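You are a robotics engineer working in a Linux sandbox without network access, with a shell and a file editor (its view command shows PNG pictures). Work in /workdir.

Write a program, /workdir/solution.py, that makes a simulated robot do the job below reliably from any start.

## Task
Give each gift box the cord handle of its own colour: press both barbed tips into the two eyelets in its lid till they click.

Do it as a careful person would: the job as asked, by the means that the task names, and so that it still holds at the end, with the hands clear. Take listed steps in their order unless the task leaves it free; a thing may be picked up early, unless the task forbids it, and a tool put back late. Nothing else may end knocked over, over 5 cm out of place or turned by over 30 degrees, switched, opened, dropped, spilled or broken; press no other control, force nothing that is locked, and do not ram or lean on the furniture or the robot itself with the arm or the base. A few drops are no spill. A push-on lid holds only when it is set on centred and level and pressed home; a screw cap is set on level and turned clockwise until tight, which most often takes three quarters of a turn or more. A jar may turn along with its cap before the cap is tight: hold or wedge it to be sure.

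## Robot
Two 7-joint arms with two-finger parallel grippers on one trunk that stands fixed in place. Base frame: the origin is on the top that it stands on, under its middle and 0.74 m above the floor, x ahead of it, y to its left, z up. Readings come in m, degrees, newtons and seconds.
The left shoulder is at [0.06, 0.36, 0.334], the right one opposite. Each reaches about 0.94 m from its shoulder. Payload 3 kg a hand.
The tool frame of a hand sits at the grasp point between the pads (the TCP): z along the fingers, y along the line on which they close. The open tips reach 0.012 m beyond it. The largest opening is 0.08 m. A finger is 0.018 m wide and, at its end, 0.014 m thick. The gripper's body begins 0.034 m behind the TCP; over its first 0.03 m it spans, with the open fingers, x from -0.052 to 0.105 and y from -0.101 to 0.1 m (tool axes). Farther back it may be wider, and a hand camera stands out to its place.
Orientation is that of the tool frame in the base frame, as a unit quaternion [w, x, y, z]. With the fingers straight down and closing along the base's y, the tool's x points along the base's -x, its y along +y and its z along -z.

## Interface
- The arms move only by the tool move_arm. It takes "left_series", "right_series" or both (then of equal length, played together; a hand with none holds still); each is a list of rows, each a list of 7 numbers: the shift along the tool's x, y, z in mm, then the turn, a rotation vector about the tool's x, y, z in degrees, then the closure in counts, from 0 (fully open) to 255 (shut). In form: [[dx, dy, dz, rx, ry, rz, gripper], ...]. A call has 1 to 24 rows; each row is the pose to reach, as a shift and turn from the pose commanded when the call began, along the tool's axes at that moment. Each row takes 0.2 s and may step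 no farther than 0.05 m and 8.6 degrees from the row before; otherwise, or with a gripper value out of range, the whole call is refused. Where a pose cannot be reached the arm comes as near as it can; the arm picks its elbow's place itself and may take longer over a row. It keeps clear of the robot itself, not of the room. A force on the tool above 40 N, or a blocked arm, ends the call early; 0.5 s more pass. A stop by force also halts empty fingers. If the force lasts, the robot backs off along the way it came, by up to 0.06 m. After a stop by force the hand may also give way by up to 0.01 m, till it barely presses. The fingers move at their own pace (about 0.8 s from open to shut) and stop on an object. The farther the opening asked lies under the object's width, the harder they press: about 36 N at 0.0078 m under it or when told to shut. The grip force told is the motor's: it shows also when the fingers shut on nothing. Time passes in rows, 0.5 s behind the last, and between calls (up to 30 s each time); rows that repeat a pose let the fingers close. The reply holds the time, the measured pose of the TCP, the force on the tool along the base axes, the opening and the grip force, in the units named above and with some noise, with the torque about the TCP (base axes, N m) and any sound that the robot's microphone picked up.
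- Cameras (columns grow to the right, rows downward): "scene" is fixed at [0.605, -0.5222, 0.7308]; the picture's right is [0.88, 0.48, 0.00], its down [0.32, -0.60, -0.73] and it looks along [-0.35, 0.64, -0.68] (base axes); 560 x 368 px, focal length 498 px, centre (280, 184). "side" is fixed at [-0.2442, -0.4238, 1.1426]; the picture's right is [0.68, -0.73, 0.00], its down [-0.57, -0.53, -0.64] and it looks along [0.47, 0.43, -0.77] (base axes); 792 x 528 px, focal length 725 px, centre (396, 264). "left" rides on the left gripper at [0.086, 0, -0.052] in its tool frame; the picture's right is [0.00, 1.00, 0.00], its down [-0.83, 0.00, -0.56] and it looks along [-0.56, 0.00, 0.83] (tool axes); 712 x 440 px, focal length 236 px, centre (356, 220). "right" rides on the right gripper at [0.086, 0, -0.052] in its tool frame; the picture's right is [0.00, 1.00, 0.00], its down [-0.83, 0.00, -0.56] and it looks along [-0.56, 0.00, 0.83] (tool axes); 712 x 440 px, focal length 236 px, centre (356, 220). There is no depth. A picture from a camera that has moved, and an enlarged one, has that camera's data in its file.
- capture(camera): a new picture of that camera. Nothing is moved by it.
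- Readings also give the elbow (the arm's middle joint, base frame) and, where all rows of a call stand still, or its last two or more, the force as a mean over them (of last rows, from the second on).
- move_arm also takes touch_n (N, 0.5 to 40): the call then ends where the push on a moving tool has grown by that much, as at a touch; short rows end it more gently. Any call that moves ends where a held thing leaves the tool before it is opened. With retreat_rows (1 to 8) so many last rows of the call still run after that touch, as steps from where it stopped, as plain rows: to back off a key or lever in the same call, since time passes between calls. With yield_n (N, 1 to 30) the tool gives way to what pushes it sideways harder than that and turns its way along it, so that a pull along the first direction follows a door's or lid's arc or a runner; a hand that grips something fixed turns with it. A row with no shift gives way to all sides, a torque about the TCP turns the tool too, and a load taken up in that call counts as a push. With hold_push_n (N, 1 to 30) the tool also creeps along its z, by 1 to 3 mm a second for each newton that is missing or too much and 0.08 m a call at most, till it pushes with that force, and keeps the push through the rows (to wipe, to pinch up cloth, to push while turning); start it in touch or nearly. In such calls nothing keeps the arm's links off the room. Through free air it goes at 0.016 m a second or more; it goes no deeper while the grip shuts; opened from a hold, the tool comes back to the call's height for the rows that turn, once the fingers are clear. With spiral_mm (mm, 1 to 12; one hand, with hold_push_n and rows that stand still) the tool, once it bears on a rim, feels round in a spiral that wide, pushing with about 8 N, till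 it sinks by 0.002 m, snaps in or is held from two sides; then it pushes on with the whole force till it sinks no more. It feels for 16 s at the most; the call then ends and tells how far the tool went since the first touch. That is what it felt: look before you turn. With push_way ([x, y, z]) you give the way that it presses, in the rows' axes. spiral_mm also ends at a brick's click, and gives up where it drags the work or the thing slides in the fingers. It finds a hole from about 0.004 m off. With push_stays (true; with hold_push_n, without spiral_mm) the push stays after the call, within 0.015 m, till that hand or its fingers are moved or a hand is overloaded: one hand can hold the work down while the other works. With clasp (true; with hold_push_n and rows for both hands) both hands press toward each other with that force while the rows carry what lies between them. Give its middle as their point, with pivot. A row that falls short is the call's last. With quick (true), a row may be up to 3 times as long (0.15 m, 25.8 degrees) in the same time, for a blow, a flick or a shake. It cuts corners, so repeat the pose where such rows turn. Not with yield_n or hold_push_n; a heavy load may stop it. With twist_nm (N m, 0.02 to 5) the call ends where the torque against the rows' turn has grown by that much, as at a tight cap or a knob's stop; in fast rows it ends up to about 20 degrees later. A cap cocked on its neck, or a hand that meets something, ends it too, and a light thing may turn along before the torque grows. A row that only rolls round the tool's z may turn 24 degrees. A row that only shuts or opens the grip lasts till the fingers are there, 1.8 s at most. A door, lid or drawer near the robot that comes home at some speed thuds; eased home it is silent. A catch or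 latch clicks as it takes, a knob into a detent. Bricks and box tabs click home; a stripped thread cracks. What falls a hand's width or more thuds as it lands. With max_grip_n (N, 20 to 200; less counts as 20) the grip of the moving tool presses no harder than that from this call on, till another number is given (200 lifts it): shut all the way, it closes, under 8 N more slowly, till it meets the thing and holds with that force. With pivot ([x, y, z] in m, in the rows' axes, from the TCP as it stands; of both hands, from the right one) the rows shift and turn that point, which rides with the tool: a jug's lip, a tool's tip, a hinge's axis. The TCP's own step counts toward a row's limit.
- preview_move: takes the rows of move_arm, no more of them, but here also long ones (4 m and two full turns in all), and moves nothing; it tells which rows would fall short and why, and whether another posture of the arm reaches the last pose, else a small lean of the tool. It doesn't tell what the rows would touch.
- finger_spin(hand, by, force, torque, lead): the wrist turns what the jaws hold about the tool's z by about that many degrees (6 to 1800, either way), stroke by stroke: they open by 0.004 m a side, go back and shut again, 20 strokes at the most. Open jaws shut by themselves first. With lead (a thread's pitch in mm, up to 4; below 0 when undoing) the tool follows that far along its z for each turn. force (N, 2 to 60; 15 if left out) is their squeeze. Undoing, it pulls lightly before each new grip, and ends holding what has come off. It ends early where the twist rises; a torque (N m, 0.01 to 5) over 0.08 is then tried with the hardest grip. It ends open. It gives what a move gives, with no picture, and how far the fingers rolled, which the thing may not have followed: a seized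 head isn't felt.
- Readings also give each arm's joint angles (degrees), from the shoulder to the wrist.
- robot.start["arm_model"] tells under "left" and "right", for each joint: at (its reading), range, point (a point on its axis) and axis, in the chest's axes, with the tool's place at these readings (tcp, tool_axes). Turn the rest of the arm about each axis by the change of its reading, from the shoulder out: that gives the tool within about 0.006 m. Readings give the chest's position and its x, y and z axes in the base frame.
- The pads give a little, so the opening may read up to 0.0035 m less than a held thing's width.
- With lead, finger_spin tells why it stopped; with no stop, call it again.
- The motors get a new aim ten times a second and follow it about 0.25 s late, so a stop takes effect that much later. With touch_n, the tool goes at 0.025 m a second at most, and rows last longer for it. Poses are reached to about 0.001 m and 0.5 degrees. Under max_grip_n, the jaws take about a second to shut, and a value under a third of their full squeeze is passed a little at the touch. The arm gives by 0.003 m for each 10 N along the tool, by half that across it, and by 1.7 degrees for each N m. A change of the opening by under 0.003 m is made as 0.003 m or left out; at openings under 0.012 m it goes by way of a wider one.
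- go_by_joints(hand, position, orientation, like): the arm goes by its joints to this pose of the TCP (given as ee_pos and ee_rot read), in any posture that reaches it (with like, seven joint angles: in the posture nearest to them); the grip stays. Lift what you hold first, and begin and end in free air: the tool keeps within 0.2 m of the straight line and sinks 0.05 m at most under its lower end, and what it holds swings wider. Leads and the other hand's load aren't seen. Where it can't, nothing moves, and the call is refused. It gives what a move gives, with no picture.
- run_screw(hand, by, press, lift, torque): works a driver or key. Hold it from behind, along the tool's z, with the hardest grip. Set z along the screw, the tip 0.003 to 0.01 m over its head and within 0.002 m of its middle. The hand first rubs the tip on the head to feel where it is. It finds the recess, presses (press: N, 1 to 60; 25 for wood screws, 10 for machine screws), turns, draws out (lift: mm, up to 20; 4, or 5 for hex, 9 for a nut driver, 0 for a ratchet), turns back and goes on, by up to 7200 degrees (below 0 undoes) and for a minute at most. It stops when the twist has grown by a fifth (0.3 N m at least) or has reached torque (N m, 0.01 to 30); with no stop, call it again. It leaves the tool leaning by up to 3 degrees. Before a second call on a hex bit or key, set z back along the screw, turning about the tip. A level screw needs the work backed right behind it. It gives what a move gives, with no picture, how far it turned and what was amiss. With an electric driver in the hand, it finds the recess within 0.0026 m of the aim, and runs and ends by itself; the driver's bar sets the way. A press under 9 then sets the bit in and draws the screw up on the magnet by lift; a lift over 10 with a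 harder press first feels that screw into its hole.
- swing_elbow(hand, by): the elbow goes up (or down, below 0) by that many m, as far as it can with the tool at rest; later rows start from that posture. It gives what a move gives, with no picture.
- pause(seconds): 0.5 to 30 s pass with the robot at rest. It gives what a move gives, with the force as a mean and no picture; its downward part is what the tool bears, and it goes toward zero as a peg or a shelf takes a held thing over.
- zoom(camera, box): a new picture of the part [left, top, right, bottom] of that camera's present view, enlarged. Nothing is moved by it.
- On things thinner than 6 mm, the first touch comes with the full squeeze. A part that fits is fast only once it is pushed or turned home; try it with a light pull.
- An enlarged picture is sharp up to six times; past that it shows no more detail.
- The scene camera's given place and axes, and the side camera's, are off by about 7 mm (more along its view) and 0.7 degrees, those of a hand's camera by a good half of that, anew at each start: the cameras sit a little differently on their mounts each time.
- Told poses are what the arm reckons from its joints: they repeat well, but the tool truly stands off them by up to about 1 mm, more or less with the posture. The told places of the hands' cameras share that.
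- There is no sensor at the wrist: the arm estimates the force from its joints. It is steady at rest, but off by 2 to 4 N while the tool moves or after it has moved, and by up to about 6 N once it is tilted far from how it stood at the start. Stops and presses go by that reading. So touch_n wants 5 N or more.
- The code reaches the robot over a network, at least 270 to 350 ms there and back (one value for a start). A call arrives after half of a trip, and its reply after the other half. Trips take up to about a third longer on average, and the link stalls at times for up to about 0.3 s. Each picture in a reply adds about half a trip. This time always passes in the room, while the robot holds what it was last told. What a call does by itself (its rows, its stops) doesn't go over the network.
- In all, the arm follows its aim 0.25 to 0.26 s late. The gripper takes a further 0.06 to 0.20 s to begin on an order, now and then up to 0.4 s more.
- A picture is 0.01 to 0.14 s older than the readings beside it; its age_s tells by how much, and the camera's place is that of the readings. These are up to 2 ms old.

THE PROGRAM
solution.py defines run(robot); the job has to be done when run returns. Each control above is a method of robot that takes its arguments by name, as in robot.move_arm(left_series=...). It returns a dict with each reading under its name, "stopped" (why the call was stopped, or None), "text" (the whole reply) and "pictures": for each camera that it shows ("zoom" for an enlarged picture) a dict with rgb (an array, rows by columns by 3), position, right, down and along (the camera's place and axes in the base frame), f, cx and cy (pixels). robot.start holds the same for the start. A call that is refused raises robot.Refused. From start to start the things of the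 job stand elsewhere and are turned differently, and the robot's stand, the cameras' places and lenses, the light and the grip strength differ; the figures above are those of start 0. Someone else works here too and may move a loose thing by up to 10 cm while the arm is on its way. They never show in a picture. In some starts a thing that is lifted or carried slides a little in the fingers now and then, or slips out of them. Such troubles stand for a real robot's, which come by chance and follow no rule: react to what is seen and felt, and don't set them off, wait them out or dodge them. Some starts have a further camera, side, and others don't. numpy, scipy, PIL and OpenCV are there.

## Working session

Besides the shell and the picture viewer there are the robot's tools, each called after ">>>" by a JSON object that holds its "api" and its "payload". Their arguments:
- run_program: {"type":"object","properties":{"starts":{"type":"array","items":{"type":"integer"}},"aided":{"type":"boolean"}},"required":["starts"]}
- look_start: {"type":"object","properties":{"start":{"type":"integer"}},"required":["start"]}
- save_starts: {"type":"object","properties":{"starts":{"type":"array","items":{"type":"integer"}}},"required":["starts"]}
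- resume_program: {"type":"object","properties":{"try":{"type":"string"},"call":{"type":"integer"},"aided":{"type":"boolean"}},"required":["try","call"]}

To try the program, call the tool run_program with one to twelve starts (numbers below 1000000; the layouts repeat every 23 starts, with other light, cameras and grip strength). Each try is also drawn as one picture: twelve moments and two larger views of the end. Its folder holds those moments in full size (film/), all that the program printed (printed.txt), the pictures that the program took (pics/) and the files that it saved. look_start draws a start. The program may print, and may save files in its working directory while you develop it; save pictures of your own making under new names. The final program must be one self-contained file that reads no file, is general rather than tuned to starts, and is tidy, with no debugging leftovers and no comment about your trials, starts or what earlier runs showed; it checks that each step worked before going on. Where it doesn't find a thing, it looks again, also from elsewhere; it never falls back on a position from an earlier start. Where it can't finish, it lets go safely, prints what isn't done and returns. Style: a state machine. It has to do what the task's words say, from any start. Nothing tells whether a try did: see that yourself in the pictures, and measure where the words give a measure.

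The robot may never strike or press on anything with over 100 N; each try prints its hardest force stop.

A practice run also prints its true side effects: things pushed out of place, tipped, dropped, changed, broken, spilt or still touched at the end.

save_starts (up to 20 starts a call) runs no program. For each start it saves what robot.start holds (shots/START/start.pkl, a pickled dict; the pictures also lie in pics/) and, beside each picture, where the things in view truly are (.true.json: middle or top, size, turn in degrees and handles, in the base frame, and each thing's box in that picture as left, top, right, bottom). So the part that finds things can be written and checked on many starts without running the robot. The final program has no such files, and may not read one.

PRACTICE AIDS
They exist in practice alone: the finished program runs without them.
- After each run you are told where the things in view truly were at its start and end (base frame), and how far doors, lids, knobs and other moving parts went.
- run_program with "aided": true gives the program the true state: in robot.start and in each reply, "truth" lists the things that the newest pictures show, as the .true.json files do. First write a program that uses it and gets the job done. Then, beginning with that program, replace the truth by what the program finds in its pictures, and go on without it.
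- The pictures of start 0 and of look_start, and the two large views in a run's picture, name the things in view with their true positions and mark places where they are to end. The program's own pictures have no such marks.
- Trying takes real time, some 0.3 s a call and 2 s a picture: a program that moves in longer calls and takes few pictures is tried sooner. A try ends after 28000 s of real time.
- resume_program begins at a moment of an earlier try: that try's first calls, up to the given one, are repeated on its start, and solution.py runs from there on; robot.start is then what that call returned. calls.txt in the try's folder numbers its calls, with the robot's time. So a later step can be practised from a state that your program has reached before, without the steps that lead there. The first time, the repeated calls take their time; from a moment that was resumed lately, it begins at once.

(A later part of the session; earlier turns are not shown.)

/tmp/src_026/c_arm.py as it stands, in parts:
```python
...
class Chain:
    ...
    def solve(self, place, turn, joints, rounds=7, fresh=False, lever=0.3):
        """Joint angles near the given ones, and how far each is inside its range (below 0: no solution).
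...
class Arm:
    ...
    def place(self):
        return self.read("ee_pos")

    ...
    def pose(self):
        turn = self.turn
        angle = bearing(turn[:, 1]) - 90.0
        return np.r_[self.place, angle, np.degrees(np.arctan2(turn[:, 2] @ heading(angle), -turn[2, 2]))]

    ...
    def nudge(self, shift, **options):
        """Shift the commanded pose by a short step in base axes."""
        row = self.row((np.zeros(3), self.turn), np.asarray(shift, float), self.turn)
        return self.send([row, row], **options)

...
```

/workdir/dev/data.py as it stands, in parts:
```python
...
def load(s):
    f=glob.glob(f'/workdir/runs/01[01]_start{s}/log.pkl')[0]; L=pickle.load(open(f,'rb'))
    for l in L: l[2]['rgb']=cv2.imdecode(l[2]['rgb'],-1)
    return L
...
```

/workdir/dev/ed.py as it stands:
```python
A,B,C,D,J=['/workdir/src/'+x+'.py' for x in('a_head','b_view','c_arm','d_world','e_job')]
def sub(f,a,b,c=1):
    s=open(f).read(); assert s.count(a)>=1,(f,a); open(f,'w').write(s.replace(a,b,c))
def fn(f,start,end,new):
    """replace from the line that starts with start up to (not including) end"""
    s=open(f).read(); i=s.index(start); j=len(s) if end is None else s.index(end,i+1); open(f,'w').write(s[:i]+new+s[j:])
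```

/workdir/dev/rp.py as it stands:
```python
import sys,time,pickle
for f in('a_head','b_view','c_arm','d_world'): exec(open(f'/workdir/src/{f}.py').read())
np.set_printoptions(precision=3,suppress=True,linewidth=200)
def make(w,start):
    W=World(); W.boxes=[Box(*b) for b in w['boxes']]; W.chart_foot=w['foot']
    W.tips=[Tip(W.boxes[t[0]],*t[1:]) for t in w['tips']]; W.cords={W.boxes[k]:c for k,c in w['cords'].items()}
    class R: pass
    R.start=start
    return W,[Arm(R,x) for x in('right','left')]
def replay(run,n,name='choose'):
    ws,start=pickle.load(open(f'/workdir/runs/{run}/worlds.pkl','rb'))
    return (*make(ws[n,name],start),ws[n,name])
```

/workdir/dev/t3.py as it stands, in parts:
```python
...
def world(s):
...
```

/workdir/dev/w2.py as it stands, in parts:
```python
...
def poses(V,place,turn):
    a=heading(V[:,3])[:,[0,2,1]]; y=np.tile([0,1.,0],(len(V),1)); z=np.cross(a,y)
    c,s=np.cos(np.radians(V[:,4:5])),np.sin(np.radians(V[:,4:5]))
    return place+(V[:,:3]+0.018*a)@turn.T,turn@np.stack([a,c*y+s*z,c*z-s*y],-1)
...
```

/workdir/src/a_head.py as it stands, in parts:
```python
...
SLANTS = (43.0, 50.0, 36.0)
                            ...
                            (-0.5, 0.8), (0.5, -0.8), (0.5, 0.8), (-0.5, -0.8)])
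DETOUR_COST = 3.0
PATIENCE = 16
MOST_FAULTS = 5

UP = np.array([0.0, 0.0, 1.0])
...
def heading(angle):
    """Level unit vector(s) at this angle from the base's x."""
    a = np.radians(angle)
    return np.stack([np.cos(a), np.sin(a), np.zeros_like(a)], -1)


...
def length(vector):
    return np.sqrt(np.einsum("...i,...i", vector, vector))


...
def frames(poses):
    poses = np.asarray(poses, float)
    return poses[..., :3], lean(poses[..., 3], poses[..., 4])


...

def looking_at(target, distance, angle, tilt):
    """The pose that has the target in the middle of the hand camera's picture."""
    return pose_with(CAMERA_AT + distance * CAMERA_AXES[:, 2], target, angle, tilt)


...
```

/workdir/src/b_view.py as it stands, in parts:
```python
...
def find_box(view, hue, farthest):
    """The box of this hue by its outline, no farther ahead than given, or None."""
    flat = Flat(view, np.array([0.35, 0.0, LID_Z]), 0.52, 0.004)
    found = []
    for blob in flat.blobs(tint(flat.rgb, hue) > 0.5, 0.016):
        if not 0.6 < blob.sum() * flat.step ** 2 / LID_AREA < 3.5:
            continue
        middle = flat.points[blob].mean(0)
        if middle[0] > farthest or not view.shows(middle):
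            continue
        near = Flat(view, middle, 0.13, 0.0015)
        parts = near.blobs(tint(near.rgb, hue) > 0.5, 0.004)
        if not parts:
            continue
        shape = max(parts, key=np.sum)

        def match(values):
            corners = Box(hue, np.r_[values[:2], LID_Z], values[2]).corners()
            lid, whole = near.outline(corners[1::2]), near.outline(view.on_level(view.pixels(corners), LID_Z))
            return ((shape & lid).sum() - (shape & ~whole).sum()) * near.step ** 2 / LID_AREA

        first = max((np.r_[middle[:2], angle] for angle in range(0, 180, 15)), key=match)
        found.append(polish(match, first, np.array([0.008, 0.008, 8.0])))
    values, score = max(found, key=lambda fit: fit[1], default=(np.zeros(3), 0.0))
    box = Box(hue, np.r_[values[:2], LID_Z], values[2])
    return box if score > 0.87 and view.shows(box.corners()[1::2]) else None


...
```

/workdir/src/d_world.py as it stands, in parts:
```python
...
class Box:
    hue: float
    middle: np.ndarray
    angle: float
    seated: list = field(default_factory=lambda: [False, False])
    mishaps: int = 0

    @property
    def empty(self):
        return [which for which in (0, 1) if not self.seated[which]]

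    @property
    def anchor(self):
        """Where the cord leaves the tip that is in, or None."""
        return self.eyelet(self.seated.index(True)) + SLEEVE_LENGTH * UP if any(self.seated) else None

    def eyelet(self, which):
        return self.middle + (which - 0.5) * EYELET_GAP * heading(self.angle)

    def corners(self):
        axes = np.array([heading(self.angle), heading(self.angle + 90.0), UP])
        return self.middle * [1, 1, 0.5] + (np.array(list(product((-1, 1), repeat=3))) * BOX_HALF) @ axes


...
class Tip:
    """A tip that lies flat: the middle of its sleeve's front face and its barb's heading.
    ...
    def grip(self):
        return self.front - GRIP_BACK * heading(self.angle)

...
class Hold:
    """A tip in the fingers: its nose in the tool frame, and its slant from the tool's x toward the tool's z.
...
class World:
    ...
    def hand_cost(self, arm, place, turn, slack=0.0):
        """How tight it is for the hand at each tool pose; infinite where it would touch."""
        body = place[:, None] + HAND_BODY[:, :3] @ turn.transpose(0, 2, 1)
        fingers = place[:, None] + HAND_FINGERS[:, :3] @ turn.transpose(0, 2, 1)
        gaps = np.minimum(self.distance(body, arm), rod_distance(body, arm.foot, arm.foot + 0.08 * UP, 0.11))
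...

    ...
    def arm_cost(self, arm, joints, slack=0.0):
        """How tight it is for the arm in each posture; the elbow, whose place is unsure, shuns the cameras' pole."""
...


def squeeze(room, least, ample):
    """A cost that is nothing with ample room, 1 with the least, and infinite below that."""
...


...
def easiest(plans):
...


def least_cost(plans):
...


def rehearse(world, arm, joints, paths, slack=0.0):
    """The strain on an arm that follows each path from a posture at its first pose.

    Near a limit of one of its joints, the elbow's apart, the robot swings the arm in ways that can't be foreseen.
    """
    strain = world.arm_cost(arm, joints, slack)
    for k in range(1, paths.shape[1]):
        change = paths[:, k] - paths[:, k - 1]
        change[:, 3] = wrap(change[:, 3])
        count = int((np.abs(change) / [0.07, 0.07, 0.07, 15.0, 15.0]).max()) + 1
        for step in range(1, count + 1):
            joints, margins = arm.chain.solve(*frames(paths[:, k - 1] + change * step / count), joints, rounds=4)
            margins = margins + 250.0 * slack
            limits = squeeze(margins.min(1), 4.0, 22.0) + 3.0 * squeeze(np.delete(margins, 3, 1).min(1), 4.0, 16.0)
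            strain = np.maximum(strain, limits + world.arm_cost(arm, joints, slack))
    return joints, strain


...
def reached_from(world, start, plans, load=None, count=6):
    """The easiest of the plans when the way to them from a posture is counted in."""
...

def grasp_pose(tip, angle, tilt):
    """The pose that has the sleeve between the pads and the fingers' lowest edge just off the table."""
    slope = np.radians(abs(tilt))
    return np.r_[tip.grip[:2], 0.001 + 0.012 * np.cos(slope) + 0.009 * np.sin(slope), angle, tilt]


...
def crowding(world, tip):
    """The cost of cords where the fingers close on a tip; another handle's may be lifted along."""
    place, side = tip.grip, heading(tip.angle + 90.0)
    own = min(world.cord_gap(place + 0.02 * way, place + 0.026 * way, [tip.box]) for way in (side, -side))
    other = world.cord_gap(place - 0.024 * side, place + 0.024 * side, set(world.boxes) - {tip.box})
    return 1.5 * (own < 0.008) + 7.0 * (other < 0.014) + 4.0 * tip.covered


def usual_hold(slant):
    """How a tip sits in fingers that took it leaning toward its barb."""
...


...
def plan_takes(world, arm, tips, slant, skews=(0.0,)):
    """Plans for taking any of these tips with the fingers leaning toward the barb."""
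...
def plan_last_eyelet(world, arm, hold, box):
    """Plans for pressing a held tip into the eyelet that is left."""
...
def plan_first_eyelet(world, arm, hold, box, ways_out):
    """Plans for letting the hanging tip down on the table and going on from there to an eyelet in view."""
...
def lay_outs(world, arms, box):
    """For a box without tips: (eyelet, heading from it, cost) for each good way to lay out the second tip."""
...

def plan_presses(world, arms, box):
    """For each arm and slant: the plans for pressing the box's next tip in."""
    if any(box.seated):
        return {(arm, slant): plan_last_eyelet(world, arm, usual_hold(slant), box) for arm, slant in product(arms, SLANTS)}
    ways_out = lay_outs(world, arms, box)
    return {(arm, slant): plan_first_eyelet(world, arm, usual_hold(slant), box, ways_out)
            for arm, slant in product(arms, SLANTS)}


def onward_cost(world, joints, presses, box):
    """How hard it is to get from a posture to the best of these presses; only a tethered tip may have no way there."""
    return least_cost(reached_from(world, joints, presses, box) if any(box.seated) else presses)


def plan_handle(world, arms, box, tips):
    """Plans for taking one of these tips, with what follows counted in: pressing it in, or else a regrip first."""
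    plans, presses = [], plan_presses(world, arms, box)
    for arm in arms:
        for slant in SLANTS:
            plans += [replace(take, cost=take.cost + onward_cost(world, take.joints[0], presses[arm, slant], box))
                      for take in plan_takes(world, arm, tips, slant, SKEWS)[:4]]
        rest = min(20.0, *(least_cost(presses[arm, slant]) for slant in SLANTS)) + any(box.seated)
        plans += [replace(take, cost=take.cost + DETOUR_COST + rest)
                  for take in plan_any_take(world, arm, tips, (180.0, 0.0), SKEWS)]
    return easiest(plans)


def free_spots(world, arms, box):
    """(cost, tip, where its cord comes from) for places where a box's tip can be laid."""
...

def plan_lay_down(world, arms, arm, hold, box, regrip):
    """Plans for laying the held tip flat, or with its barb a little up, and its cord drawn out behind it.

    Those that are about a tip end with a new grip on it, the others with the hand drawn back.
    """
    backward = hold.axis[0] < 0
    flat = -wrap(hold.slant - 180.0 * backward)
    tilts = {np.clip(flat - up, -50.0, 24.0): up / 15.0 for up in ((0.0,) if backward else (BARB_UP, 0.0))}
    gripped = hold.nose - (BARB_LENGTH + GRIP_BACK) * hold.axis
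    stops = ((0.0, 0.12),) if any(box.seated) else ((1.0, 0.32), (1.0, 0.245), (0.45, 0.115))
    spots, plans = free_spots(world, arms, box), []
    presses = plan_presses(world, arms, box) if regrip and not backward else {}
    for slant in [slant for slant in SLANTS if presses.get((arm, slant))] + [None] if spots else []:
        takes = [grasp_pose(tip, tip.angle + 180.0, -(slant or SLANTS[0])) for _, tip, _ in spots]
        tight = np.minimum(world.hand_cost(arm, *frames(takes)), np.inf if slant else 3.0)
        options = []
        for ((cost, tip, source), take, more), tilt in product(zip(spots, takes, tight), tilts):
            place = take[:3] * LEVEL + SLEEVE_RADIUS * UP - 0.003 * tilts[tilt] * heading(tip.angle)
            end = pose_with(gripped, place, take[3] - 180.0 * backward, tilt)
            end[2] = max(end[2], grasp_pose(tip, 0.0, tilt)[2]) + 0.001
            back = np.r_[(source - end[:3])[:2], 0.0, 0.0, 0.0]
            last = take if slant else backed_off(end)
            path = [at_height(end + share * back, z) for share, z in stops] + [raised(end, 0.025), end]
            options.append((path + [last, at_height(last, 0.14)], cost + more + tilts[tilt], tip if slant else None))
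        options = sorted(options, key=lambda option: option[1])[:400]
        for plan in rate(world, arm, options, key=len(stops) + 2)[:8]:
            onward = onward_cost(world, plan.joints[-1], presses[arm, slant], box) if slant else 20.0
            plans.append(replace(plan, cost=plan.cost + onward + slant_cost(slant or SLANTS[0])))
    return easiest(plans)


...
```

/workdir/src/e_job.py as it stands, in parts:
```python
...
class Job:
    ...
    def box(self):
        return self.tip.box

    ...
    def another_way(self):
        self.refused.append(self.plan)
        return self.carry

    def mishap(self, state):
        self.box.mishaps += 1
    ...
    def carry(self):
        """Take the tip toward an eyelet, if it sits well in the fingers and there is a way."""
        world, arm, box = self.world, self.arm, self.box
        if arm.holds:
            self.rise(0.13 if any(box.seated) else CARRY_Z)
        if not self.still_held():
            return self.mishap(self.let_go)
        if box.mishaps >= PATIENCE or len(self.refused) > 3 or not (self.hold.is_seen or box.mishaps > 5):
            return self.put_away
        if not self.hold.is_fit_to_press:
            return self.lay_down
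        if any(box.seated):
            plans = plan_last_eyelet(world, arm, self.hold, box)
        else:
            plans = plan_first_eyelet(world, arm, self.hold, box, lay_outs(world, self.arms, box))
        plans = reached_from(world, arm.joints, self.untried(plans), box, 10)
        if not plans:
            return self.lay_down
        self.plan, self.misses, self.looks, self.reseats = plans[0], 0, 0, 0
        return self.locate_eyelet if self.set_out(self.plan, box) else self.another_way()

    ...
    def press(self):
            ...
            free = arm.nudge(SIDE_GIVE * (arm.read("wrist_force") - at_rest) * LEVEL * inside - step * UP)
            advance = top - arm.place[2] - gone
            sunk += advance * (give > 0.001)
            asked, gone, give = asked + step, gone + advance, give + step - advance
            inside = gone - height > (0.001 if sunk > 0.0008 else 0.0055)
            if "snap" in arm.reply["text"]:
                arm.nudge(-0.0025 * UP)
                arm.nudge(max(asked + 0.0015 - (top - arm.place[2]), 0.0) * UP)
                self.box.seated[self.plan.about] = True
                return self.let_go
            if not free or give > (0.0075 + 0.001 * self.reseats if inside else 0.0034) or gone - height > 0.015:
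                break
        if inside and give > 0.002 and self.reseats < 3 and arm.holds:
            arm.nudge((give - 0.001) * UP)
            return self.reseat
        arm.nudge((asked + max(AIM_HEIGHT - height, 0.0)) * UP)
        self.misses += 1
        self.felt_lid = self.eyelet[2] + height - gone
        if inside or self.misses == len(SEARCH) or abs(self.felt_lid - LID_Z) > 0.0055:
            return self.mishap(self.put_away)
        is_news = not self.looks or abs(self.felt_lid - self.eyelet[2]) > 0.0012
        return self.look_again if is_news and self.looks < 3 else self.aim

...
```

```bash
cd /workdir; cp -r src /tmp/src_027; python - <<'E'
import sys; sys.path.insert(0,'dev')
from ed import *
# finger clearance
sub(D,'''def grasp_pose(tip, angle, tilt):
    """The pose that has the sleeve between the pads and the fingers' lowest edge just off the table."""
    slope = np.radians(abs(tilt))
    return np.r_[tip.grip[:2], 0.001 + 0.012 * np.cos(slope) + 0.009 * np.sin(slope), angle, tilt]
''','''def grasp_pose(tip, angle, tilt):
    """The pose that has the sleeve between the pads and the fingers' lowest edge just off the table."""
    return np.r_[tip.grip[:2], finger_drop(tilt) + (0.001 if abs(tilt) > 20.0 else 0.002), angle, tilt]
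''')
sub(A,'''def looking_at(''','''def finger_drop(tilt):
    """How far the fingers' lowest edge is under the TCP."""
    return heading(abs(tilt)) @ (0.012, 0.009, 0.0)


def looking_at(''')
sub(J,'''            if not free or give > (0.0075 + 0.001 * self.reseats if inside else 0.0034) or gone - height > 0.015:
                break
        if inside and give > 0.002 and self.reseats < 3 and arm.holds:
            arm.nudge((give - 0.001) * UP)
''','''            has_slid = gone - height > 0.015 or arm.place[2] - finger_drop(arm.pose[4]) < self.eyelet[2] + 0.002
            if not free or has_slid or give > (0.0075 + 0.001 * self.reseats if inside else 0.0034):
                break
        if inside and give > 0.002 and self.reseats < 3 and arm.holds:
            arm.nudge((give - 0.001) * free * UP)
''')
# singular wrist
sub(D,'''    Near a limit of one of its joints, the elbow's apart, the robot swings the arm in ways that can't be foreseen.
''','''    Near a limit of one of its joints, the elbow's apart, the robot swings the arm in ways that can't be foreseen.
    So it does where a nearly straight wrist has to whirl round.
''')
sub(D,'''            joints, margins = arm.chain.solve(*frames(paths[:, k - 1] + change * step / count), joints, rounds=4)
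            margins = margins + 250.0 * slack
            limits = squeeze(margins.min(1), 4.0, 22.0) + 3.0 * squeeze(np.delete(margins, 3, 1).min(1), 4.0, 16.0)
            strain = np.maximum(strain, limits + world.arm_cost(arm, joints, slack))
''','''            before = joints
            joints, margins = arm.chain.solve(*frames(paths[:, k - 1] + change * step / count), before, rounds=4)
            margins = margins + 250.0 * slack
            limits = squeeze(margins.min(1), 4.0, 22.0) + 3.0 * squeeze(np.delete(margins, 3, 1).min(1), 4.0, 16.0)
            whirl = np.clip(np.abs(joints - before)[:, 4] / 15.0 - 1.5, 0.0, 3.0)
            strain = np.maximum(strain, limits + whirl + world.arm_cost(arm, joints, slack))
''')
# crowding
sub(D,'''    """The cost of cords where the fingers close on a tip; another handle's may be lifted along."""
''','''    """The cost of cords and tips where the fingers close on a tip; another handle's cord may be lifted along."""
''')
sub(D,'''    return 1.5 * (own < 0.008) + 7.0 * (other < 0.014) + 4.0 * tip.covered
''','''    blocked = any(length(near.middle - place - 0.021 * way) < 0.02
                  for near, way in product(set(world.tips) - {tip}, (side, -side)))
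    return 1.5 * (own < 0.008) + 7.0 * (other < 0.014) + 8.0 * blocked + 4.0 * tip.covered
''')
# refusals are remembered, hand-overs planned
sub(D,'''    mishaps: int = 0
''','''    mishaps: int = 0
    refused: list = field(default_factory=list)
''')
fn(D,'def plan_presses','def onward_cost','''def plan_presses(world, arms, box):
    """For each arm and slant: the plans for pressing the box's next tip in; those that came to nothing cost more."""
    ways_out, presses = None if any(box.seated) else lay_outs(world, arms, box), {}
    for arm, slant in product(arms, SLANTS):
        presses[arm, slant] = plan_press(world, arm, usual_hold(slant), box, ways_out)
    return presses


''')
fn(D,'def plan_presses','def onward_cost','''def plan_press(world, arm, hold, box, ways_out):
    """Plans for pressing a held tip into the box; those that came to nothing before cost more."""
    if any(box.seated):
        plans = plan_last_eyelet(world, arm, hold, box)
    else:
        plans = plan_first_eyelet(world, arm, hold, box, ways_out)
    return easiest(replace(plan, cost=plan.cost + 4.0 * sum(map(plan.is_like, box.refused))) for plan in plans)


def plan_presses(world, arms, box):
    """For each arm and slant: the plans for pressing the box's next tip in."""
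    ways_out = lay_outs(world, arms, box)
    return {(arm, slant): plan_press(world, arm, usual_hold(slant), box, ways_out)
            for arm, slant in product(arms, SLANTS)}


''')
sub(D,'''    found = []
    for which in (0, 1):
        tips = [Tip(box''','''    found = []
    for which in () if any(box.seated) else (0, 1):
        tips = [Tip(box''')
sub(J,'''        if any(box.seated):
            plans = plan_last_eyelet(world, arm, self.hold, box)
        else:
            plans = plan_first_eyelet(world, arm, self.hold, box, lay_outs(world, self.arms, box))
''','''        plans = plan_press(world, arm, self.hold, box, lay_outs(world, self.arms, box))
''')
sub(J,'''        self.refused.append(self.plan)
        return self.carry
''','''        self.refused.append(self.plan)
        self.box.refused.append(self.plan)
        return self.carry
''')
sub(J,'''                self.box.seated[self.plan.about] = True
''','''                self.box.seated[self.plan.about], self.box.refused = True, []
''')
sub(D,'''        rest = min(20.0, *(least_cost(presses[arm, slant]) for slant in SLANTS)) + any(box.seated)
        plans += [replace(take, cost=take.cost + DETOUR_COST + rest)
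''','''        rest = min(least_cost(ways) + HAND_OVER_COST * (presser is not arm) for (presser, _), ways in presses.items())
        plans += [replace(take, cost=take.cost + DETOUR_COST + min(rest, 20.0) + any(box.seated))
''')
sub(A,'DETOUR_COST = 3.0\n','DETOUR_COST = 3.0\nHAND_OVER_COST = 5.0\n')
sub(D,'''def plan_lay_down(''','''def later_costs(world, presses, tips):
    """For places where a tip might be left: how hard it would be for either hand to take it and press it in."""
    costs = dict.fromkeys(tips, 20.0)
    for (arm, slant), plans in presses.items():
        for take in plan_takes(world, arm, list(costs), slant) if plans else []:
            costs[take.about] = min(costs[take.about], HAND_OVER_COST + take.cost + least_cost(plans))
    return [costs[tip] for tip in tips]


def plan_lay_down(''')
sub(D,'''    spots, plans = free_spots(world, arms, box), []
    presses = plan_presses(world, arms, box) if regrip and not backward else {}
    for slant in [slant for slant in SLANTS if presses.get((arm, slant))] + [None] if spots else []:
        takes = [grasp_pose(tip, tip.angle + 180.0, -(slant or SLANTS[0])) for _, tip, _ in spots]
        tight = np.minimum(world.hand_cost(arm, *frames(takes)), np.inf if slant else 3.0)
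''','''    spots, presses, plans = free_spots(world, arms, box), plan_presses(world, arms, box), []
    slants = [slant for slant in SLANTS if regrip and not backward and presses[arm, slant]]
    for slant in slants + [None] if spots else []:
        takes = [grasp_pose(tip, tip.angle + 180.0, -(slant or SLANTS[0])) for _, tip, _ in spots]
        tight = world.hand_cost(arm, *frames(takes))
        if not slant:
            tight = np.minimum(tight, 3.0) + later_costs(world, presses, [tip for _, tip, _ in spots])
''')
sub(D,'if slant else 20.0\n','if slant else 0.0\n')
E
cat > dev/x10.py <<'E'
import sys,glob,re; sys.path.insert(0,'/workdir/dev')
from rp import *
# replay lay-downs: best plans and the time they take
for run in sys.argv[1:]:
    ws,start=pickle.load(open(f'/workdir/runs/{run}/worlds.pkl','rb'))
    for (n,name),w in ws.items():
        if name not in('lay_down','put_away'): continue
        W,arms=make(w,start); arm=arms[w['side']=='left']; box=W.boxes[w['box']]; t=time.time()
        P=plan_lay_down(W,arms,arm,Hold(*w['hold']),box,name=='lay_down'); P=reached_from(W,w['joints'],P,box,34)
        a=[p for p in P if p.about]; b=[p for p in P if not p.about]
        f=lambda L:'%.1f %s'%(L[0].cost,L[0].poses[-3].round(2)) if L else '-'
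        print(run,n,w['side'][0],box.seated,'regrip',f(a),'| leave',f(b),'| %.1f s'%(time.time()-t))
E
OMP_NUM_THREADS=1 python dev/x10.py 027_start120 027_start123 027_start121 027_start118 | cut -c1-200
```

```text
027_start120 128 l [False, False] regrip 9.0 [  0.19  -0.08   0.02 360.     1.69] | leave 12.8 [  0.19  -0.08   0.02 360.     1.69] | 10.4 s
027_start120 185 l [True, False] regrip 8.6 [  0.2   -0.11   0.02 355.     0.35] | leave 9.3 [  0.2   -0.11   0.02 355.     0.35] | 2.7 s
027_start120 266 l [False, False] regrip 11.6 [  0.3    0.39   0.02 330.   -32.54] | leave 17.3 [  0.17  -0.14   0.02 420.   -32.54] | 7.1 s
027_start120 311 l [False, False] regrip 10.5 [  0.18  -0.16   0.02 360.   -36.  ] | leave 15.1 [  0.24   0.4    0.02 360.   -36.  ] | 6.7 s
027_start120 374 l [False, True] regrip 6.6 [  0.2   -0.12   0.02 355.     0.01] | leave 10.6 [  0.2   -0.12   0.02 355.     0.01] | 1.6 s
027_start123 85 l [False, True] regrip 9.4 [  0.21   0.08   0.02 210.   -21.9 ] | leave 14.7 [  0.19  -0.     0.02 335.   -21.9 ] | 2.9 s
027_start123 106 l [False, True] regrip 7.1 [  0.21   0.08   0.02 210.   -34.24] | leave 13.8 [  0.21   0.08   0.02 210.   -34.24] | 2.9 s
027_start123 161 r [False, False] regrip 11.4 [  0.19   0.08   0.02 360.     1.83] | leave 16.4 [  0.19   0.08   0.02 360.     1.83] | 8.6 s
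027_start123 263 r [False, False] regrip 10.2 [  0.25  -0.23   0.02 390.   -35.95] | leave 14.2 [  0.2    0.15   0.02 210.   -13.95] | 8.4 s
027_start123 329 r [True, False] regrip 9.8 [  0.21   0.21   0.02 345.   -21.85] | leave 13.1 [  0.21   0.22   0.02 360.   -21.85] | 1.9 s
027_start123 383 r [True, False] regrip 7.5 [  0.2    0.08   0.02 350.     0.23] | leave 9.9 [  0.2    0.08   0.02 350.     0.23] | 2.3 s
027_start121 92 r [False, True] regrip 3.2 [  0.33   0.23   0.02 335.    -0.09] | leave 6.1 [  0.33   0.23   0.02 335.    -0.09] | 5.6 s
027_start121 207 l [False, True] regrip 6.5 [  0.29  -0.03   0.02 365.    -0.04] | leave 7.8 [  0.28  -0.06   0.02 345.    -0.04] | 3.7 s
027_start121 264 l [False, False] regrip 4.1 [  0.23   0.14   0.02 300.   -42.81] | leave 9.3 [  0.23   0.14   0.02 300.   -42.81] | 15.5 s
027_start121 282 l [False, False] regrip 4.2 [  0.23   0.14   0.02 300.   -42.62] | leave 9.3 [  0.23   0.14   0.02 300.   -42.62] | 15.6 s
027_start121 300 l [False, False] regrip 4.2 [  0.23   0.14   0.02 300.   -43.05] | leave 9.4 [  0.23   0.14   0.02 300.   -43.05] | 14.6 s
027_start121 318 l [False, False] regrip 4.2 [  0.23   0.14   0.02 300.   -43.16] | leave 9.4 [  0.23   0.14   0.02 300.   -43.16] | 14.1 s
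027_start121 336 l [False, False] regrip 4.2 [  0.23   0.14   0.02 300.   -43.11] | leave 9.4 [  0.23   0.14   0.02 300.   -43.11] | 13.9 s
027_start121 354 l [False, False] regrip 4.2 [  0.23   0.14   0.02 300.   -42.9 ] | leave 9.4 [  0.23   0.14   0.02 300.   -42.9 ] | 13.9 s
027_start121 372 l [False, False] regrip 4.2 [  0.23   0.14   0.02 300.   -42.96] | leave 9.4 [  0.23   0.14   0.02 300.   -42.96] | 14.2 s
027_start121 390 l [False, False] regrip 4.2 [  0.23   0.14   0.02 300.   -42.59] | leave 9.2 [  0.23   0.14   0.02 300.   -42.59] | 14.5 s
027_start121 457 l [False, True] regrip 4.4 [  0.27  -0.2    0.02 325.    -0.23] | leave 7.8 [  0.28  -0.17   0.02 345.    -0.23] | 4.7 s
027_start118 286 r [False, False] regrip - | leave 8.1 [  0.22   0.06   0.02  90.   -38.88] | 8.5 s
027_start118 352 l [True, False] regrip 3.9 [  0.26  -0.02   0.02 355.   -13.77] | leave 7.3 [  0.26  -0.02   0.02 355.   -13.77] | 6.7 s
```

```bash
cd /workdir; for f in runs/0*/log.txt; do awk -v f=$f '/^[a-z_]+ @/{st=$1} /left the tool/{ s=$0; sub(/ n[0-9]* \[[^]]*\]/,"",s); gsub(/  */," ",s); sub(/ F .* w /," w ",s); sub(/q \[[^]]*\]/,"",s); sub(/STOPPED stopped in/,"",s); sub(/: the held.*one/,"",s); print f, st, s}' $f; done | cut -c6-190; ls runs | wc -l
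```

```text
013_start1/log.txt carry  #353 637.0 go_by_joints r like [ 34. -15. 22. 140. 13. 43. -23.] -> [ 0.2796 -0.0538 0.3137] w 0.0000  STOPPED stopped (right hand) <heard: thud>
016_start8/log.txt lay_down  #109 252.8 move_arm r -> [0.1876 0.0986 0.0678] w 0.0000   row 14 (right hand)
021_start77/log.txt locate_eyelet  #483 730.4 move_arm r -> [0.3343 0.1147 0.1232] w 0.0000   row 3 (right hand)
026_start103/log.txt grasp  #173 334.9 move_arm l -> [ 0.3224 -0.0431 0.0175] w 0.0029   row 3 (left hand)
026_start92/log.txt carry  #382 665.3 move_arm r -> [ 0.4039 -0.2326 0.2092] w 0.0000   row 5 (right hand)
027_start118/log.txt carry  #41 86.5 move_arm l -> [ 0.2661 -0.0983 0.3386] w 0.0000   row 9 (left hand) <heard: thud, thud>
126
```

```bash
cd /workdir; ls; cat build.sh; wc -l src/*; grep -n "TIME_OUT" dev/dbg.py
```

```text
build.sh
dev
lg.sh
montage.py
mp.py
pics
runs
shots
solution.py
src
start0
#!/bin/bash
cd /workdir; cat src/a_head.py src/b_view.py src/c_arm.py src/d_world.py src/e_job.py > solution.py
if [ "$1" != final ]; then cat dev/dbg.py >> solution.py; fi
if [ -f "$1" ]; then cat $1 >> solution.py; fi
python -m py_compile solution.py && rm -rf __pycache__ && wc -l solution.py
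  189 src/a_head.py
  376 src/b_view.py
  201 src/c_arm.py
  500 src/d_world.py
  476 src/e_job.py
 1742 total
6:TIME_OUT = 1000
83:            if spy.t > TIME_OUT: log('TIME OUT'); return None
```

```bash
cd /workdir; cat src/a_head.py src/c_arm.py
```

```text
"""Give each gift box the cord handle of its own colour.

A tip is taken off the table with leaning fingers, turned barb-down and pressed
into an eyelet till it clicks. While the first tip is carried to its box, the
second is laid out on the table where a hand can take it next.

Lengths are in m and angles in degrees. A hand pose is (x, y, z, heading, tilt).
"""
from dataclasses import dataclass, field, replace
from itertools import product, takewhile

import cv2
import numpy as np
from scipy.ndimage import gaussian_filter1d, map_coordinates
from scipy.optimize import least_squares, minimize
from scipy.spatial.transform import Rotation

# The things.
USUAL_BOXES = 3
BOX_HALF = np.array([0.060, 0.0375, 0.030])
LID_Z = 0.0605
LID_AREA = 4 * BOX_HALF[0] * BOX_HALF[1]
EYELET_GAP = 0.072
EYELET_RADIUS = 0.0035
SLEEVE_LENGTH = 0.024
SLEEVE_RADIUS = 0.0063
BARB_LENGTH = 0.012
TIP_LENGTH = SLEEVE_LENGTH + BARB_LENGTH
CORD_LENGTH = 0.21
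# A tip's outline: how far behind the nose, and how far from the axis.
TIP_PROFILE = np.array([(0, 0), (0, 1.55), (4, 2.9), (4, 2.2), (8, 2.9), (8, 2.2), (12, 2.9),
                        (12, 5.15), (13, 6.0), (31.1, 6.0), (36.15, 3.05), (36.15, 0)]) / 1000

# The robot.
POLE = ((0.0, 0.0, 0.1), (-0.17, 0.0, 0.8), 0.03)
LINK_RADIUS = 0.065
CAMERA_AT = np.array([0.086, 0.0, -0.052])
CAMERA_AXES = np.array([[0.0, 1.0, 0.0], [-0.827, 0.0, -0.562], [-0.562, 0.0, 0.827]]).T
SIDE_GIVE = 0.0001  # m per N
PARK_JOINTS = np.array([0.0, -40.0, 0.0, 100.0, 0.0, 120.0, 0.0])

# The method.
GRIP_BACK = 0.019
HEEL_BACK = 0.088
OPENING = 0.028
CAGE = 0.018
CARRY_Z = 0.34
LAY_OUT = 0.165
TRAIL = 0.18
HANG_AHEAD = 0.02
HOVER = 0.028
AIM_HEIGHT = 0.005
BARB_UP = 22.0
SLANTS = (43.0, 50.0, 36.0)
# Fingers that close askew on a lying tip turn it into line: the angles, with what they cost.
SKEWS = {0.0: 0.0, -13.0: 1.0, 13.0: 1.0, -25.0: 4.0, 25.0: 4.0}
# How far from its cord's way a tethered tip may be laid; turned farther, it may get the cord between the pads.
LAY_TURNS = (0, 15, -15, 30, -30, 60, -60, 100, -100)
DOUBLING_TURNS = (125, -125, 140, -140)
PRESS_HEADINGS = np.arange(-150.0, 151.0, 10.0)
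# The second tip lands and is drawn into line by its taut cord: how far out from the eyelet the hand is,
# how high, how much more upright, and how much of its swing is left.
LAY_OUT_PATH = ((0.195, 0.32, 35, 1.0), (0.195, 0.24, 30, 1.0), (0.12, 0.228, 22, 0.7),
                (0.06, 0.195, 12, 0.4), (0.01, 0.145, 5, 0.1))
# Camera places for a view of the table; distance, heading and tilt for views of the eyelets.
VIEWPOINTS = ((0.30, 0.0, 0.50), (0.24, 0.2, 0.40), (0.24, -0.2, 0.40), (0.42, 0.15, 0.42), (0.42, -0.15, 0.42))
CALIBRATION_VIEWS = ((0.2, 0.0, 15.0), (0.27, 55.0, -15.0), (0.2, 0.0, -25.0), (0.27, -55.0, -15.0))
# Where to feel for an eyelet, try after try: ahead of and to the left of where it was seen.
SEARCH = 0.0024 * np.array([(0, 0), (-1, 0), (1, 0), (-2, 0), (2, 0),
                            (-0.5, 0.8), (0.5, -0.8), (0.5, 0.8), (-0.5, -0.8)])
DETOUR_COST = 3.0
HAND_OVER_COST = 5.0
PATIENCE = 16
MOST_FAULTS = 5

UP = np.array([0.0, 0.0, 1.0])
SIDE = np.array([0.0, 1.0, 0.0])
LEVEL = np.array([1.0, 1.0, 0.0])


# ---------------------------------------------------------------- geometry

def heading(angle):
    """Level unit vector(s) at this angle from the base's x."""
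    a = np.radians(angle)
    return np.stack([np.cos(a), np.sin(a), np.zeros_like(a)], -1)


def bearing(vector):
    return float(np.degrees(np.arctan2(vector[1], vector[0])))


def length(vector):
    return np.sqrt(np.einsum("...i,...i", vector, vector))


def unit(vector):
    return vector / length(vector)[..., None]


def wrap(angle):
    return (angle + 180.0) % 360.0 - 180.0


def lean(angle, tilt):
    """Tool axes with the fingers leaning from straight down toward a heading, the camera behind them."""
    ahead, side = heading(angle), heading(np.add(angle, 90.0))
    t = np.radians(tilt)[..., None]
    x = -np.cos(t) * ahead - np.sin(t) * UP
    z = np.sin(t) * ahead - np.cos(t) * UP
    return np.stack([x, np.broadcast_to(side, x.shape), z], -1)


def frames(poses):
    poses = np.asarray(poses, float)
    return poses[..., :3], lean(poses[..., 3], poses[..., 4])


def pose_with(tool_point, place, angle, tilt):
    """The pose that brings a point of the tool frame to a place."""
    return np.r_[place - lean(angle, tilt) @ tool_point, angle, tilt]


def raised(pose, by):
    return pose + np.r_[0.0, 0.0, by, 0.0, 0.0]


def at_height(pose, z):
    return raised(pose, z - pose[2])


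def backed_off(pose):
    """The pose drawn back along the fingers and a little up."""
    return pose + np.r_[0.025 * UP - 0.06 * lean(*pose[3:])[:, 2], 0.0, 0.0]


def finger_drop(tilt):
    """How far the fingers' lowest edge is under the TCP."""
    return heading(abs(tilt)) @ (0.012, 0.009, 0.0)


def looking_at(target, distance, angle, tilt):
    """The pose that has the target in the middle of the hand camera's picture."""
    return pose_with(CAMERA_AT + distance * CAMERA_AXES[:, 2], target, angle, tilt)


def spin_of(turns):
    """The rotation vectors of rotation matrices, in radians."""
    sine = (turns[..., [2, 0, 1], [1, 2, 0]] - turns[..., [1, 2, 0], [2, 0, 1]]) / 2
    size = length(sine) + 1e-12
    return sine * (np.arctan2(size, (np.einsum("...ii", turns) - 1) / 2) / size)[..., None]


def block_distance(points, centre, angle, half):
    x, y, z = np.moveaxis(points - centre, -1, 0)
    cos, sin = np.cos(np.radians(angle)), np.sin(np.radians(angle))
    out = np.abs([cos * x + sin * y, cos * y - sin * x, z]) - np.reshape(half, (3,) + (1,) * x.ndim)
    return np.sqrt((np.maximum(out, 0.0) ** 2).sum(0)) + np.minimum(out.max(0), 0.0)


def rod_distance(points, start, end, radius):
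    offset, way = points - np.asarray(start, float), np.subtract(end, start)
    along, size = offset @ way, way @ way + 1e-12
    share = np.clip(along / size, 0.0, 1.0)
    return np.sqrt(np.abs(np.einsum("...i,...i", offset, offset) + share * (share * size - 2 * along))) - radius


def block_skin(low, high, spacing=21.0):
    """Points all over a block's faces, as spheres of no radius."""
    ticks = [np.linspace(a, b, int(np.ceil((b - a) / spacing)) + 1) for a, b in zip(low, high)]
    grid = np.array(list(product(*ticks)))
    skin = grid[((grid == low) | (grid == high)).any(1)]
    return np.c_[skin, np.zeros(len(skin))]


def hand_spheres():
    """The hand, its camera and the wrist as (x, y, z, radius) in the tool frame; the fingers are apart."""
    body = [block_skin((-17, -102, -60), (17, 102, -34)), block_skin((-28, -102, -110), (28, 102, -70)),
            block_skin((-52, -17, -83), (-30, 17, -45)), block_skin((75, -14, -84), (110, 14, -49)),
            [(x, 0, -105 + 0.4 * x, 8) for x in (40, 55, 70)],
            [(0, 0, z, 48) for z in (-130, -165, -200, -235)],
            [(0, y, -145, 25) for y in (-70, 70)]]
    gap = OPENING * 500
    fingers = [(x, side * (gap + y), z, 0) for x in (-9, 9) for side in (-1, 1)
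               for y, z in ((0, 12), (14, 12), (14, -6), (26, -24))]
    return np.vstack(body) / 1000, np.array(fingers) / 1000


HAND_BODY, HAND_FINGERS = hand_spheres()


# ---------------------------------------------------------------- the arms

class Chain:
    """An arm's kinematics, for many postures at once."""

    def __init__(self, model, chest):
        self.rest = np.array(model["at"])
        self.low, self.high = np.array(model["range"]).T
        self.points = np.array(model["point"]) + chest
        self.axes = unit(np.array(model["axis"]))
        crosses = [np.cross(np.eye(3), axis) for axis in self.axes]
        self.terms = [np.c_[cross, cross @ cross, *line] for cross, *line in zip(crosses, self.points, self.axes)]
        self.tcp = np.array(model["tcp"]) + chest
        self.tool = np.array(model["tool_axes"]).T

    def forward(self, joints):
        """The tool's places and axes, and each joint's point and axis."""
        count = len(joints)
        turn, shift = np.eye(3)[..., None].repeat(count, 2), np.zeros((3, count))
        points, axes = np.zeros((7, 3, count)), np.zeros((7, 3, count))
        for i, angle in enumerate(np.radians(joints - self.rest).T):
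            terms = self.terms[i].T @ turn
            points[i], axes[i] = terms[:, 6] + shift, terms[:, 7]
            turn = turn + np.sin(angle) * terms[:, :3] + (1 - np.cos(angle)) * terms[:, 3:6]
            shift = points[i] - self.points[i] @ turn
        return [np.moveaxis(part, -1, 0) for part in (self.tcp @ turn + shift, self.tool.T @ turn, points, axes)]

    def seeds(self, place, turn):
        """First guesses for each tool pose, with the elbow and the wrist in several postures."""
        postures = np.array([(swing, 30, -0.7 * swing, 130, wrist, 30, 0)
                             for swing in range(-56, 89, 8) for wrist in (-120, 0, 120)], float)
        joints = np.tile(postures, (len(place), 1))
        place, turn = np.repeat(place, len(postures), 0), np.repeat(turn, len(postures), 0)
        reach = place - 0.2 * turn[:, :, 2] - self.points[0]
        joints[:, 0] += np.degrees(np.arctan2(reach[:, 1], reach[:, 0])) * self.axes[0, 2]
        _, tool, _, axes = self.forward(joints)
        rest = tool.transpose(0, 2, 1) @ turn
        roll = np.arctan2(rest[:, 1, 0] - rest[:, 0, 1], rest[:, 0, 0] + rest[:, 1, 1])
        joints[:, 6] += np.degrees(roll) * np.sign((axes[:, 6] * tool[:, :, 2]).sum(1))
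        return joints, len(postures)

    def solve(self, place, turn, joints, rounds=7, fresh=False, lever=0.3):
        """Joint angles near the given ones, and how far each is inside its range (below 0: no solution).

        A fresh guess first keeps its shoulder's swing, then gives it up to get off the joints' limits.
        The lever weighs the tool's turn against its place.
        """
        middle, span = (self.low + self.high) / 2, (self.high - self.low) / 2
        for left in range(18 if fresh else rounds, 0, -1):
            at, tool, points, axes = self.forward(joints)
            error = np.c_[place - at, lever * spin_of(turn @ tool.transpose(0, 2, 1))]
            slope = np.concatenate([np.cross(axes, at[:, None] - points), lever * axes], 2)
            wish = np.zeros_like(joints)
            if left > 9:
                slope[:, 0] = 0.0
            elif fresh and left > 2:
                joints = middle + wrap(joints - middle)
                wish = np.radians(np.sign(middle - joints) * np.clip(np.abs(joints - middle) - span + 16, 0, 16))
            error_left = error - np.einsum("nj,njk->nk", wish, slope)
            inner = slope.transpose(0, 2, 1) @ slope + 1e-4 * np.eye(6)
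            step = wish + (slope @ np.linalg.solve(inner, error_left[..., None]))[..., 0]
            joints = joints + np.degrees(step * np.minimum(1.0, 0.6 / (np.abs(step).max(1, keepdims=True) + 1e-9)))
        return joints, np.where(length(error)[:, None] < 0.002, span - np.abs(joints - middle), -99.0)

    def link_spheres(self, joints):
        """The elbow, the forearm and the wrist as spheres' middles."""
        points, axes = self.forward(joints)[2:]
        share = np.linspace(0.0, 1.0, 6)[:, None]
        elbow, across = points[:, 3, None], 0.05 * axes[:, 3, None]
        forearm = elbow * (1 - share) + points[:, 5, None] * share
        return np.concatenate([elbow + across, elbow - across, forearm], 1)

    def parked_line(self):
        """A line through the parked arm, from its foot to its hand."""
        place, _, points, _ = self.forward(PARK_JOINTS[None])
        return [points[0, 0] * LEVEL, points[0, 0], points[0, 2], points[0, 5], place[0] + 0.05 * UP]


class Arm:
    """One arm: its readings, its moves and its camera."""

    def __init__(self, robot, side):
        self.robot, self.side = robot, side
        self.chain = Chain(robot.start["arm_model"][side], np.array(robot.start["chest position"]))
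        self.neighbour = [point * [1, -1, 1] for point in self.chain.parked_line()]
        self.foot = self.chain.points[0] * LEVEL
        self.reply = robot.start
        self.closure = 0.0
        self.mount = np.zeros(6)
        self.parked = False
        lens = robot.start["pictures"][side]
        self.focal, self.picture_size = lens["f"], np.array(lens["rgb"].shape[1::-1])

    def read(self, name):
        return np.array(self.reply[f"{self.side}_{name}"], float)

    @property
    def place(self):
        return self.read("ee_pos")

    @property
    def turn(self):
        return Rotation.from_quat(np.roll(self.read("ee_rot"), -1)).as_matrix()

    @property
    def joints(self):
        return self.read("joint angles")

    @property
    def pose(self):
        turn = self.turn
        angle = bearing(turn[:, 1]) - 90.0
        return np.r_[self.place, angle, np.degrees(np.arctan2(turn[:, 2] @ heading(angle), -turn[2, 2]))]

    @property
    def holds(self):
        """Whether the fingers are shut on something as thick as a tip."""
        return self.closure > 250 and 0.008 < self.read("gripper_width") < 0.015

    def send(self, rows, **options):
        self.reply = self.robot.move_arm(**{f"{self.side}_series": rows}, **options)
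        return not self.reply["stopped"]

    def row(self, origin, place, turn):
        shift = origin[1].T @ (place - origin[0]) * 1000
        spin = Rotation.from_matrix(origin[1].T @ turn).as_rotvec(degrees=True)
        return [*map(float, shift), *map(float, spin), self.closure]

    def steps(self, poses, stride, swing):
        """Tool frames from here through the poses, no more than a stride and a swing apart."""
        steps = [(self.place, self.turn)]
        for place, turn in zip(*frames(poses)):
            last_place, last_turn = steps[-1]
            spin = Rotation.from_matrix(last_turn.T @ turn).as_rotvec(degrees=True)
            count = int(max(np.linalg.norm(place - last_place) / stride, np.linalg.norm(spin) / swing)) + 1
            steps += [(last_place + (place - last_place) * share,
                       last_turn @ Rotation.from_rotvec(spin * share, degrees=True).as_matrix())
                      for share in np.arange(1, count + 1) / count]
        return steps

    def reaches(self, poses):
        """Whether the robot expects to get through these poses from its present posture."""
        steps = self.steps(poses, 0.25, 30.0)
        rows = [self.row(steps[0], *step) for step in steps[1:25]]
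        return "short" not in self.robot.preview_move(**{f"{self.side}_series": rows})["text"]

    def follow(self, poses, stride=0.035, **options):
        """Go through the poses in straight lines; tell whether the last one was reached."""
        steps = self.steps(poses, stride, 7.5)
        for first in range(0, len(steps) - 1, 22):
            if not self.send([self.row(steps[first], *step) for step in steps[first + 1:first + 23]], **options):
                return False
        return self.is_at(*steps[-1])

    def is_at(self, place, turn):
        off = Rotation.from_matrix(self.turn.T @ turn).magnitude()
        return np.linalg.norm(self.place - place) < 0.005 and np.degrees(off) < 3.0

    def nudge(self, shift, **options):
        """Shift the commanded pose by a short step in base axes."""
        row = self.row((np.zeros(3), self.turn), np.asarray(shift, float), self.turn)
        return self.send([row, row], **options)

    def set_opening(self, width):
        self.closure = float(255 * (1 - width / 0.08))

    def grip(self, width):
        self.set_opening(width)
        self.send([[0, 0, 0, 0, 0, 0, self.closure]] * 3)

    def swing_to(self, joints, splits=2):
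        """Go to a posture by the joints, in shorter legs if need be; tell whether that worked."""
        place, turn = (part[0] for part in self.chain.forward(joints[None])[:2])
        quaternion = np.roll(Rotation.from_matrix(turn).as_quat(), 1)
        try:
            self.reply = self.robot.go_by_joints(hand=self.side, position=place.tolist(),
                                                 orientation=quaternion.tolist(), like=joints.tolist())
        except self.robot.Refused:
            return splits > 0 and all(self.swing_to(stop, splits - 1) for stop in ((self.joints + joints) / 2, joints))
        return self.is_at(place, turn) and not self.reply["stopped"]

    def from_camera(self, point):
        return CAMERA_AXES.T @ (self.turn.T @ (point - self.place) - CAMERA_AT)

    def sees(self, point):
        """Whether a point is in the part of the camera's picture that the fingers leave free."""
        right, down, along = self.from_camera(point)
        return abs(right) < 1.35 * along and -0.85 * along < down < 0.05 * along

    def look(self, target=None, radius=None):
        """A picture from the hand's camera: all of it, or enlarged about a target."""
        if target is None:
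            return View(self.robot.capture(camera=self.side)["pictures"][self.side], self.mount)
        seen = self.from_camera(target)
        depth, size = max(seen[2], 0.02), self.picture_size
        half = size / size[1] * np.clip(self.focal * radius / depth, size[1] / 12, size[1] / 2)
        middle = np.clip(size / 2 + self.focal * seen[:2] / depth, half, size - half)
        box = np.round(np.r_[middle - half, middle + half]).astype(int).tolist()
        return View(self.robot.zoom(camera=self.side, box=box)["pictures"]["zoom"], self.mount)
```

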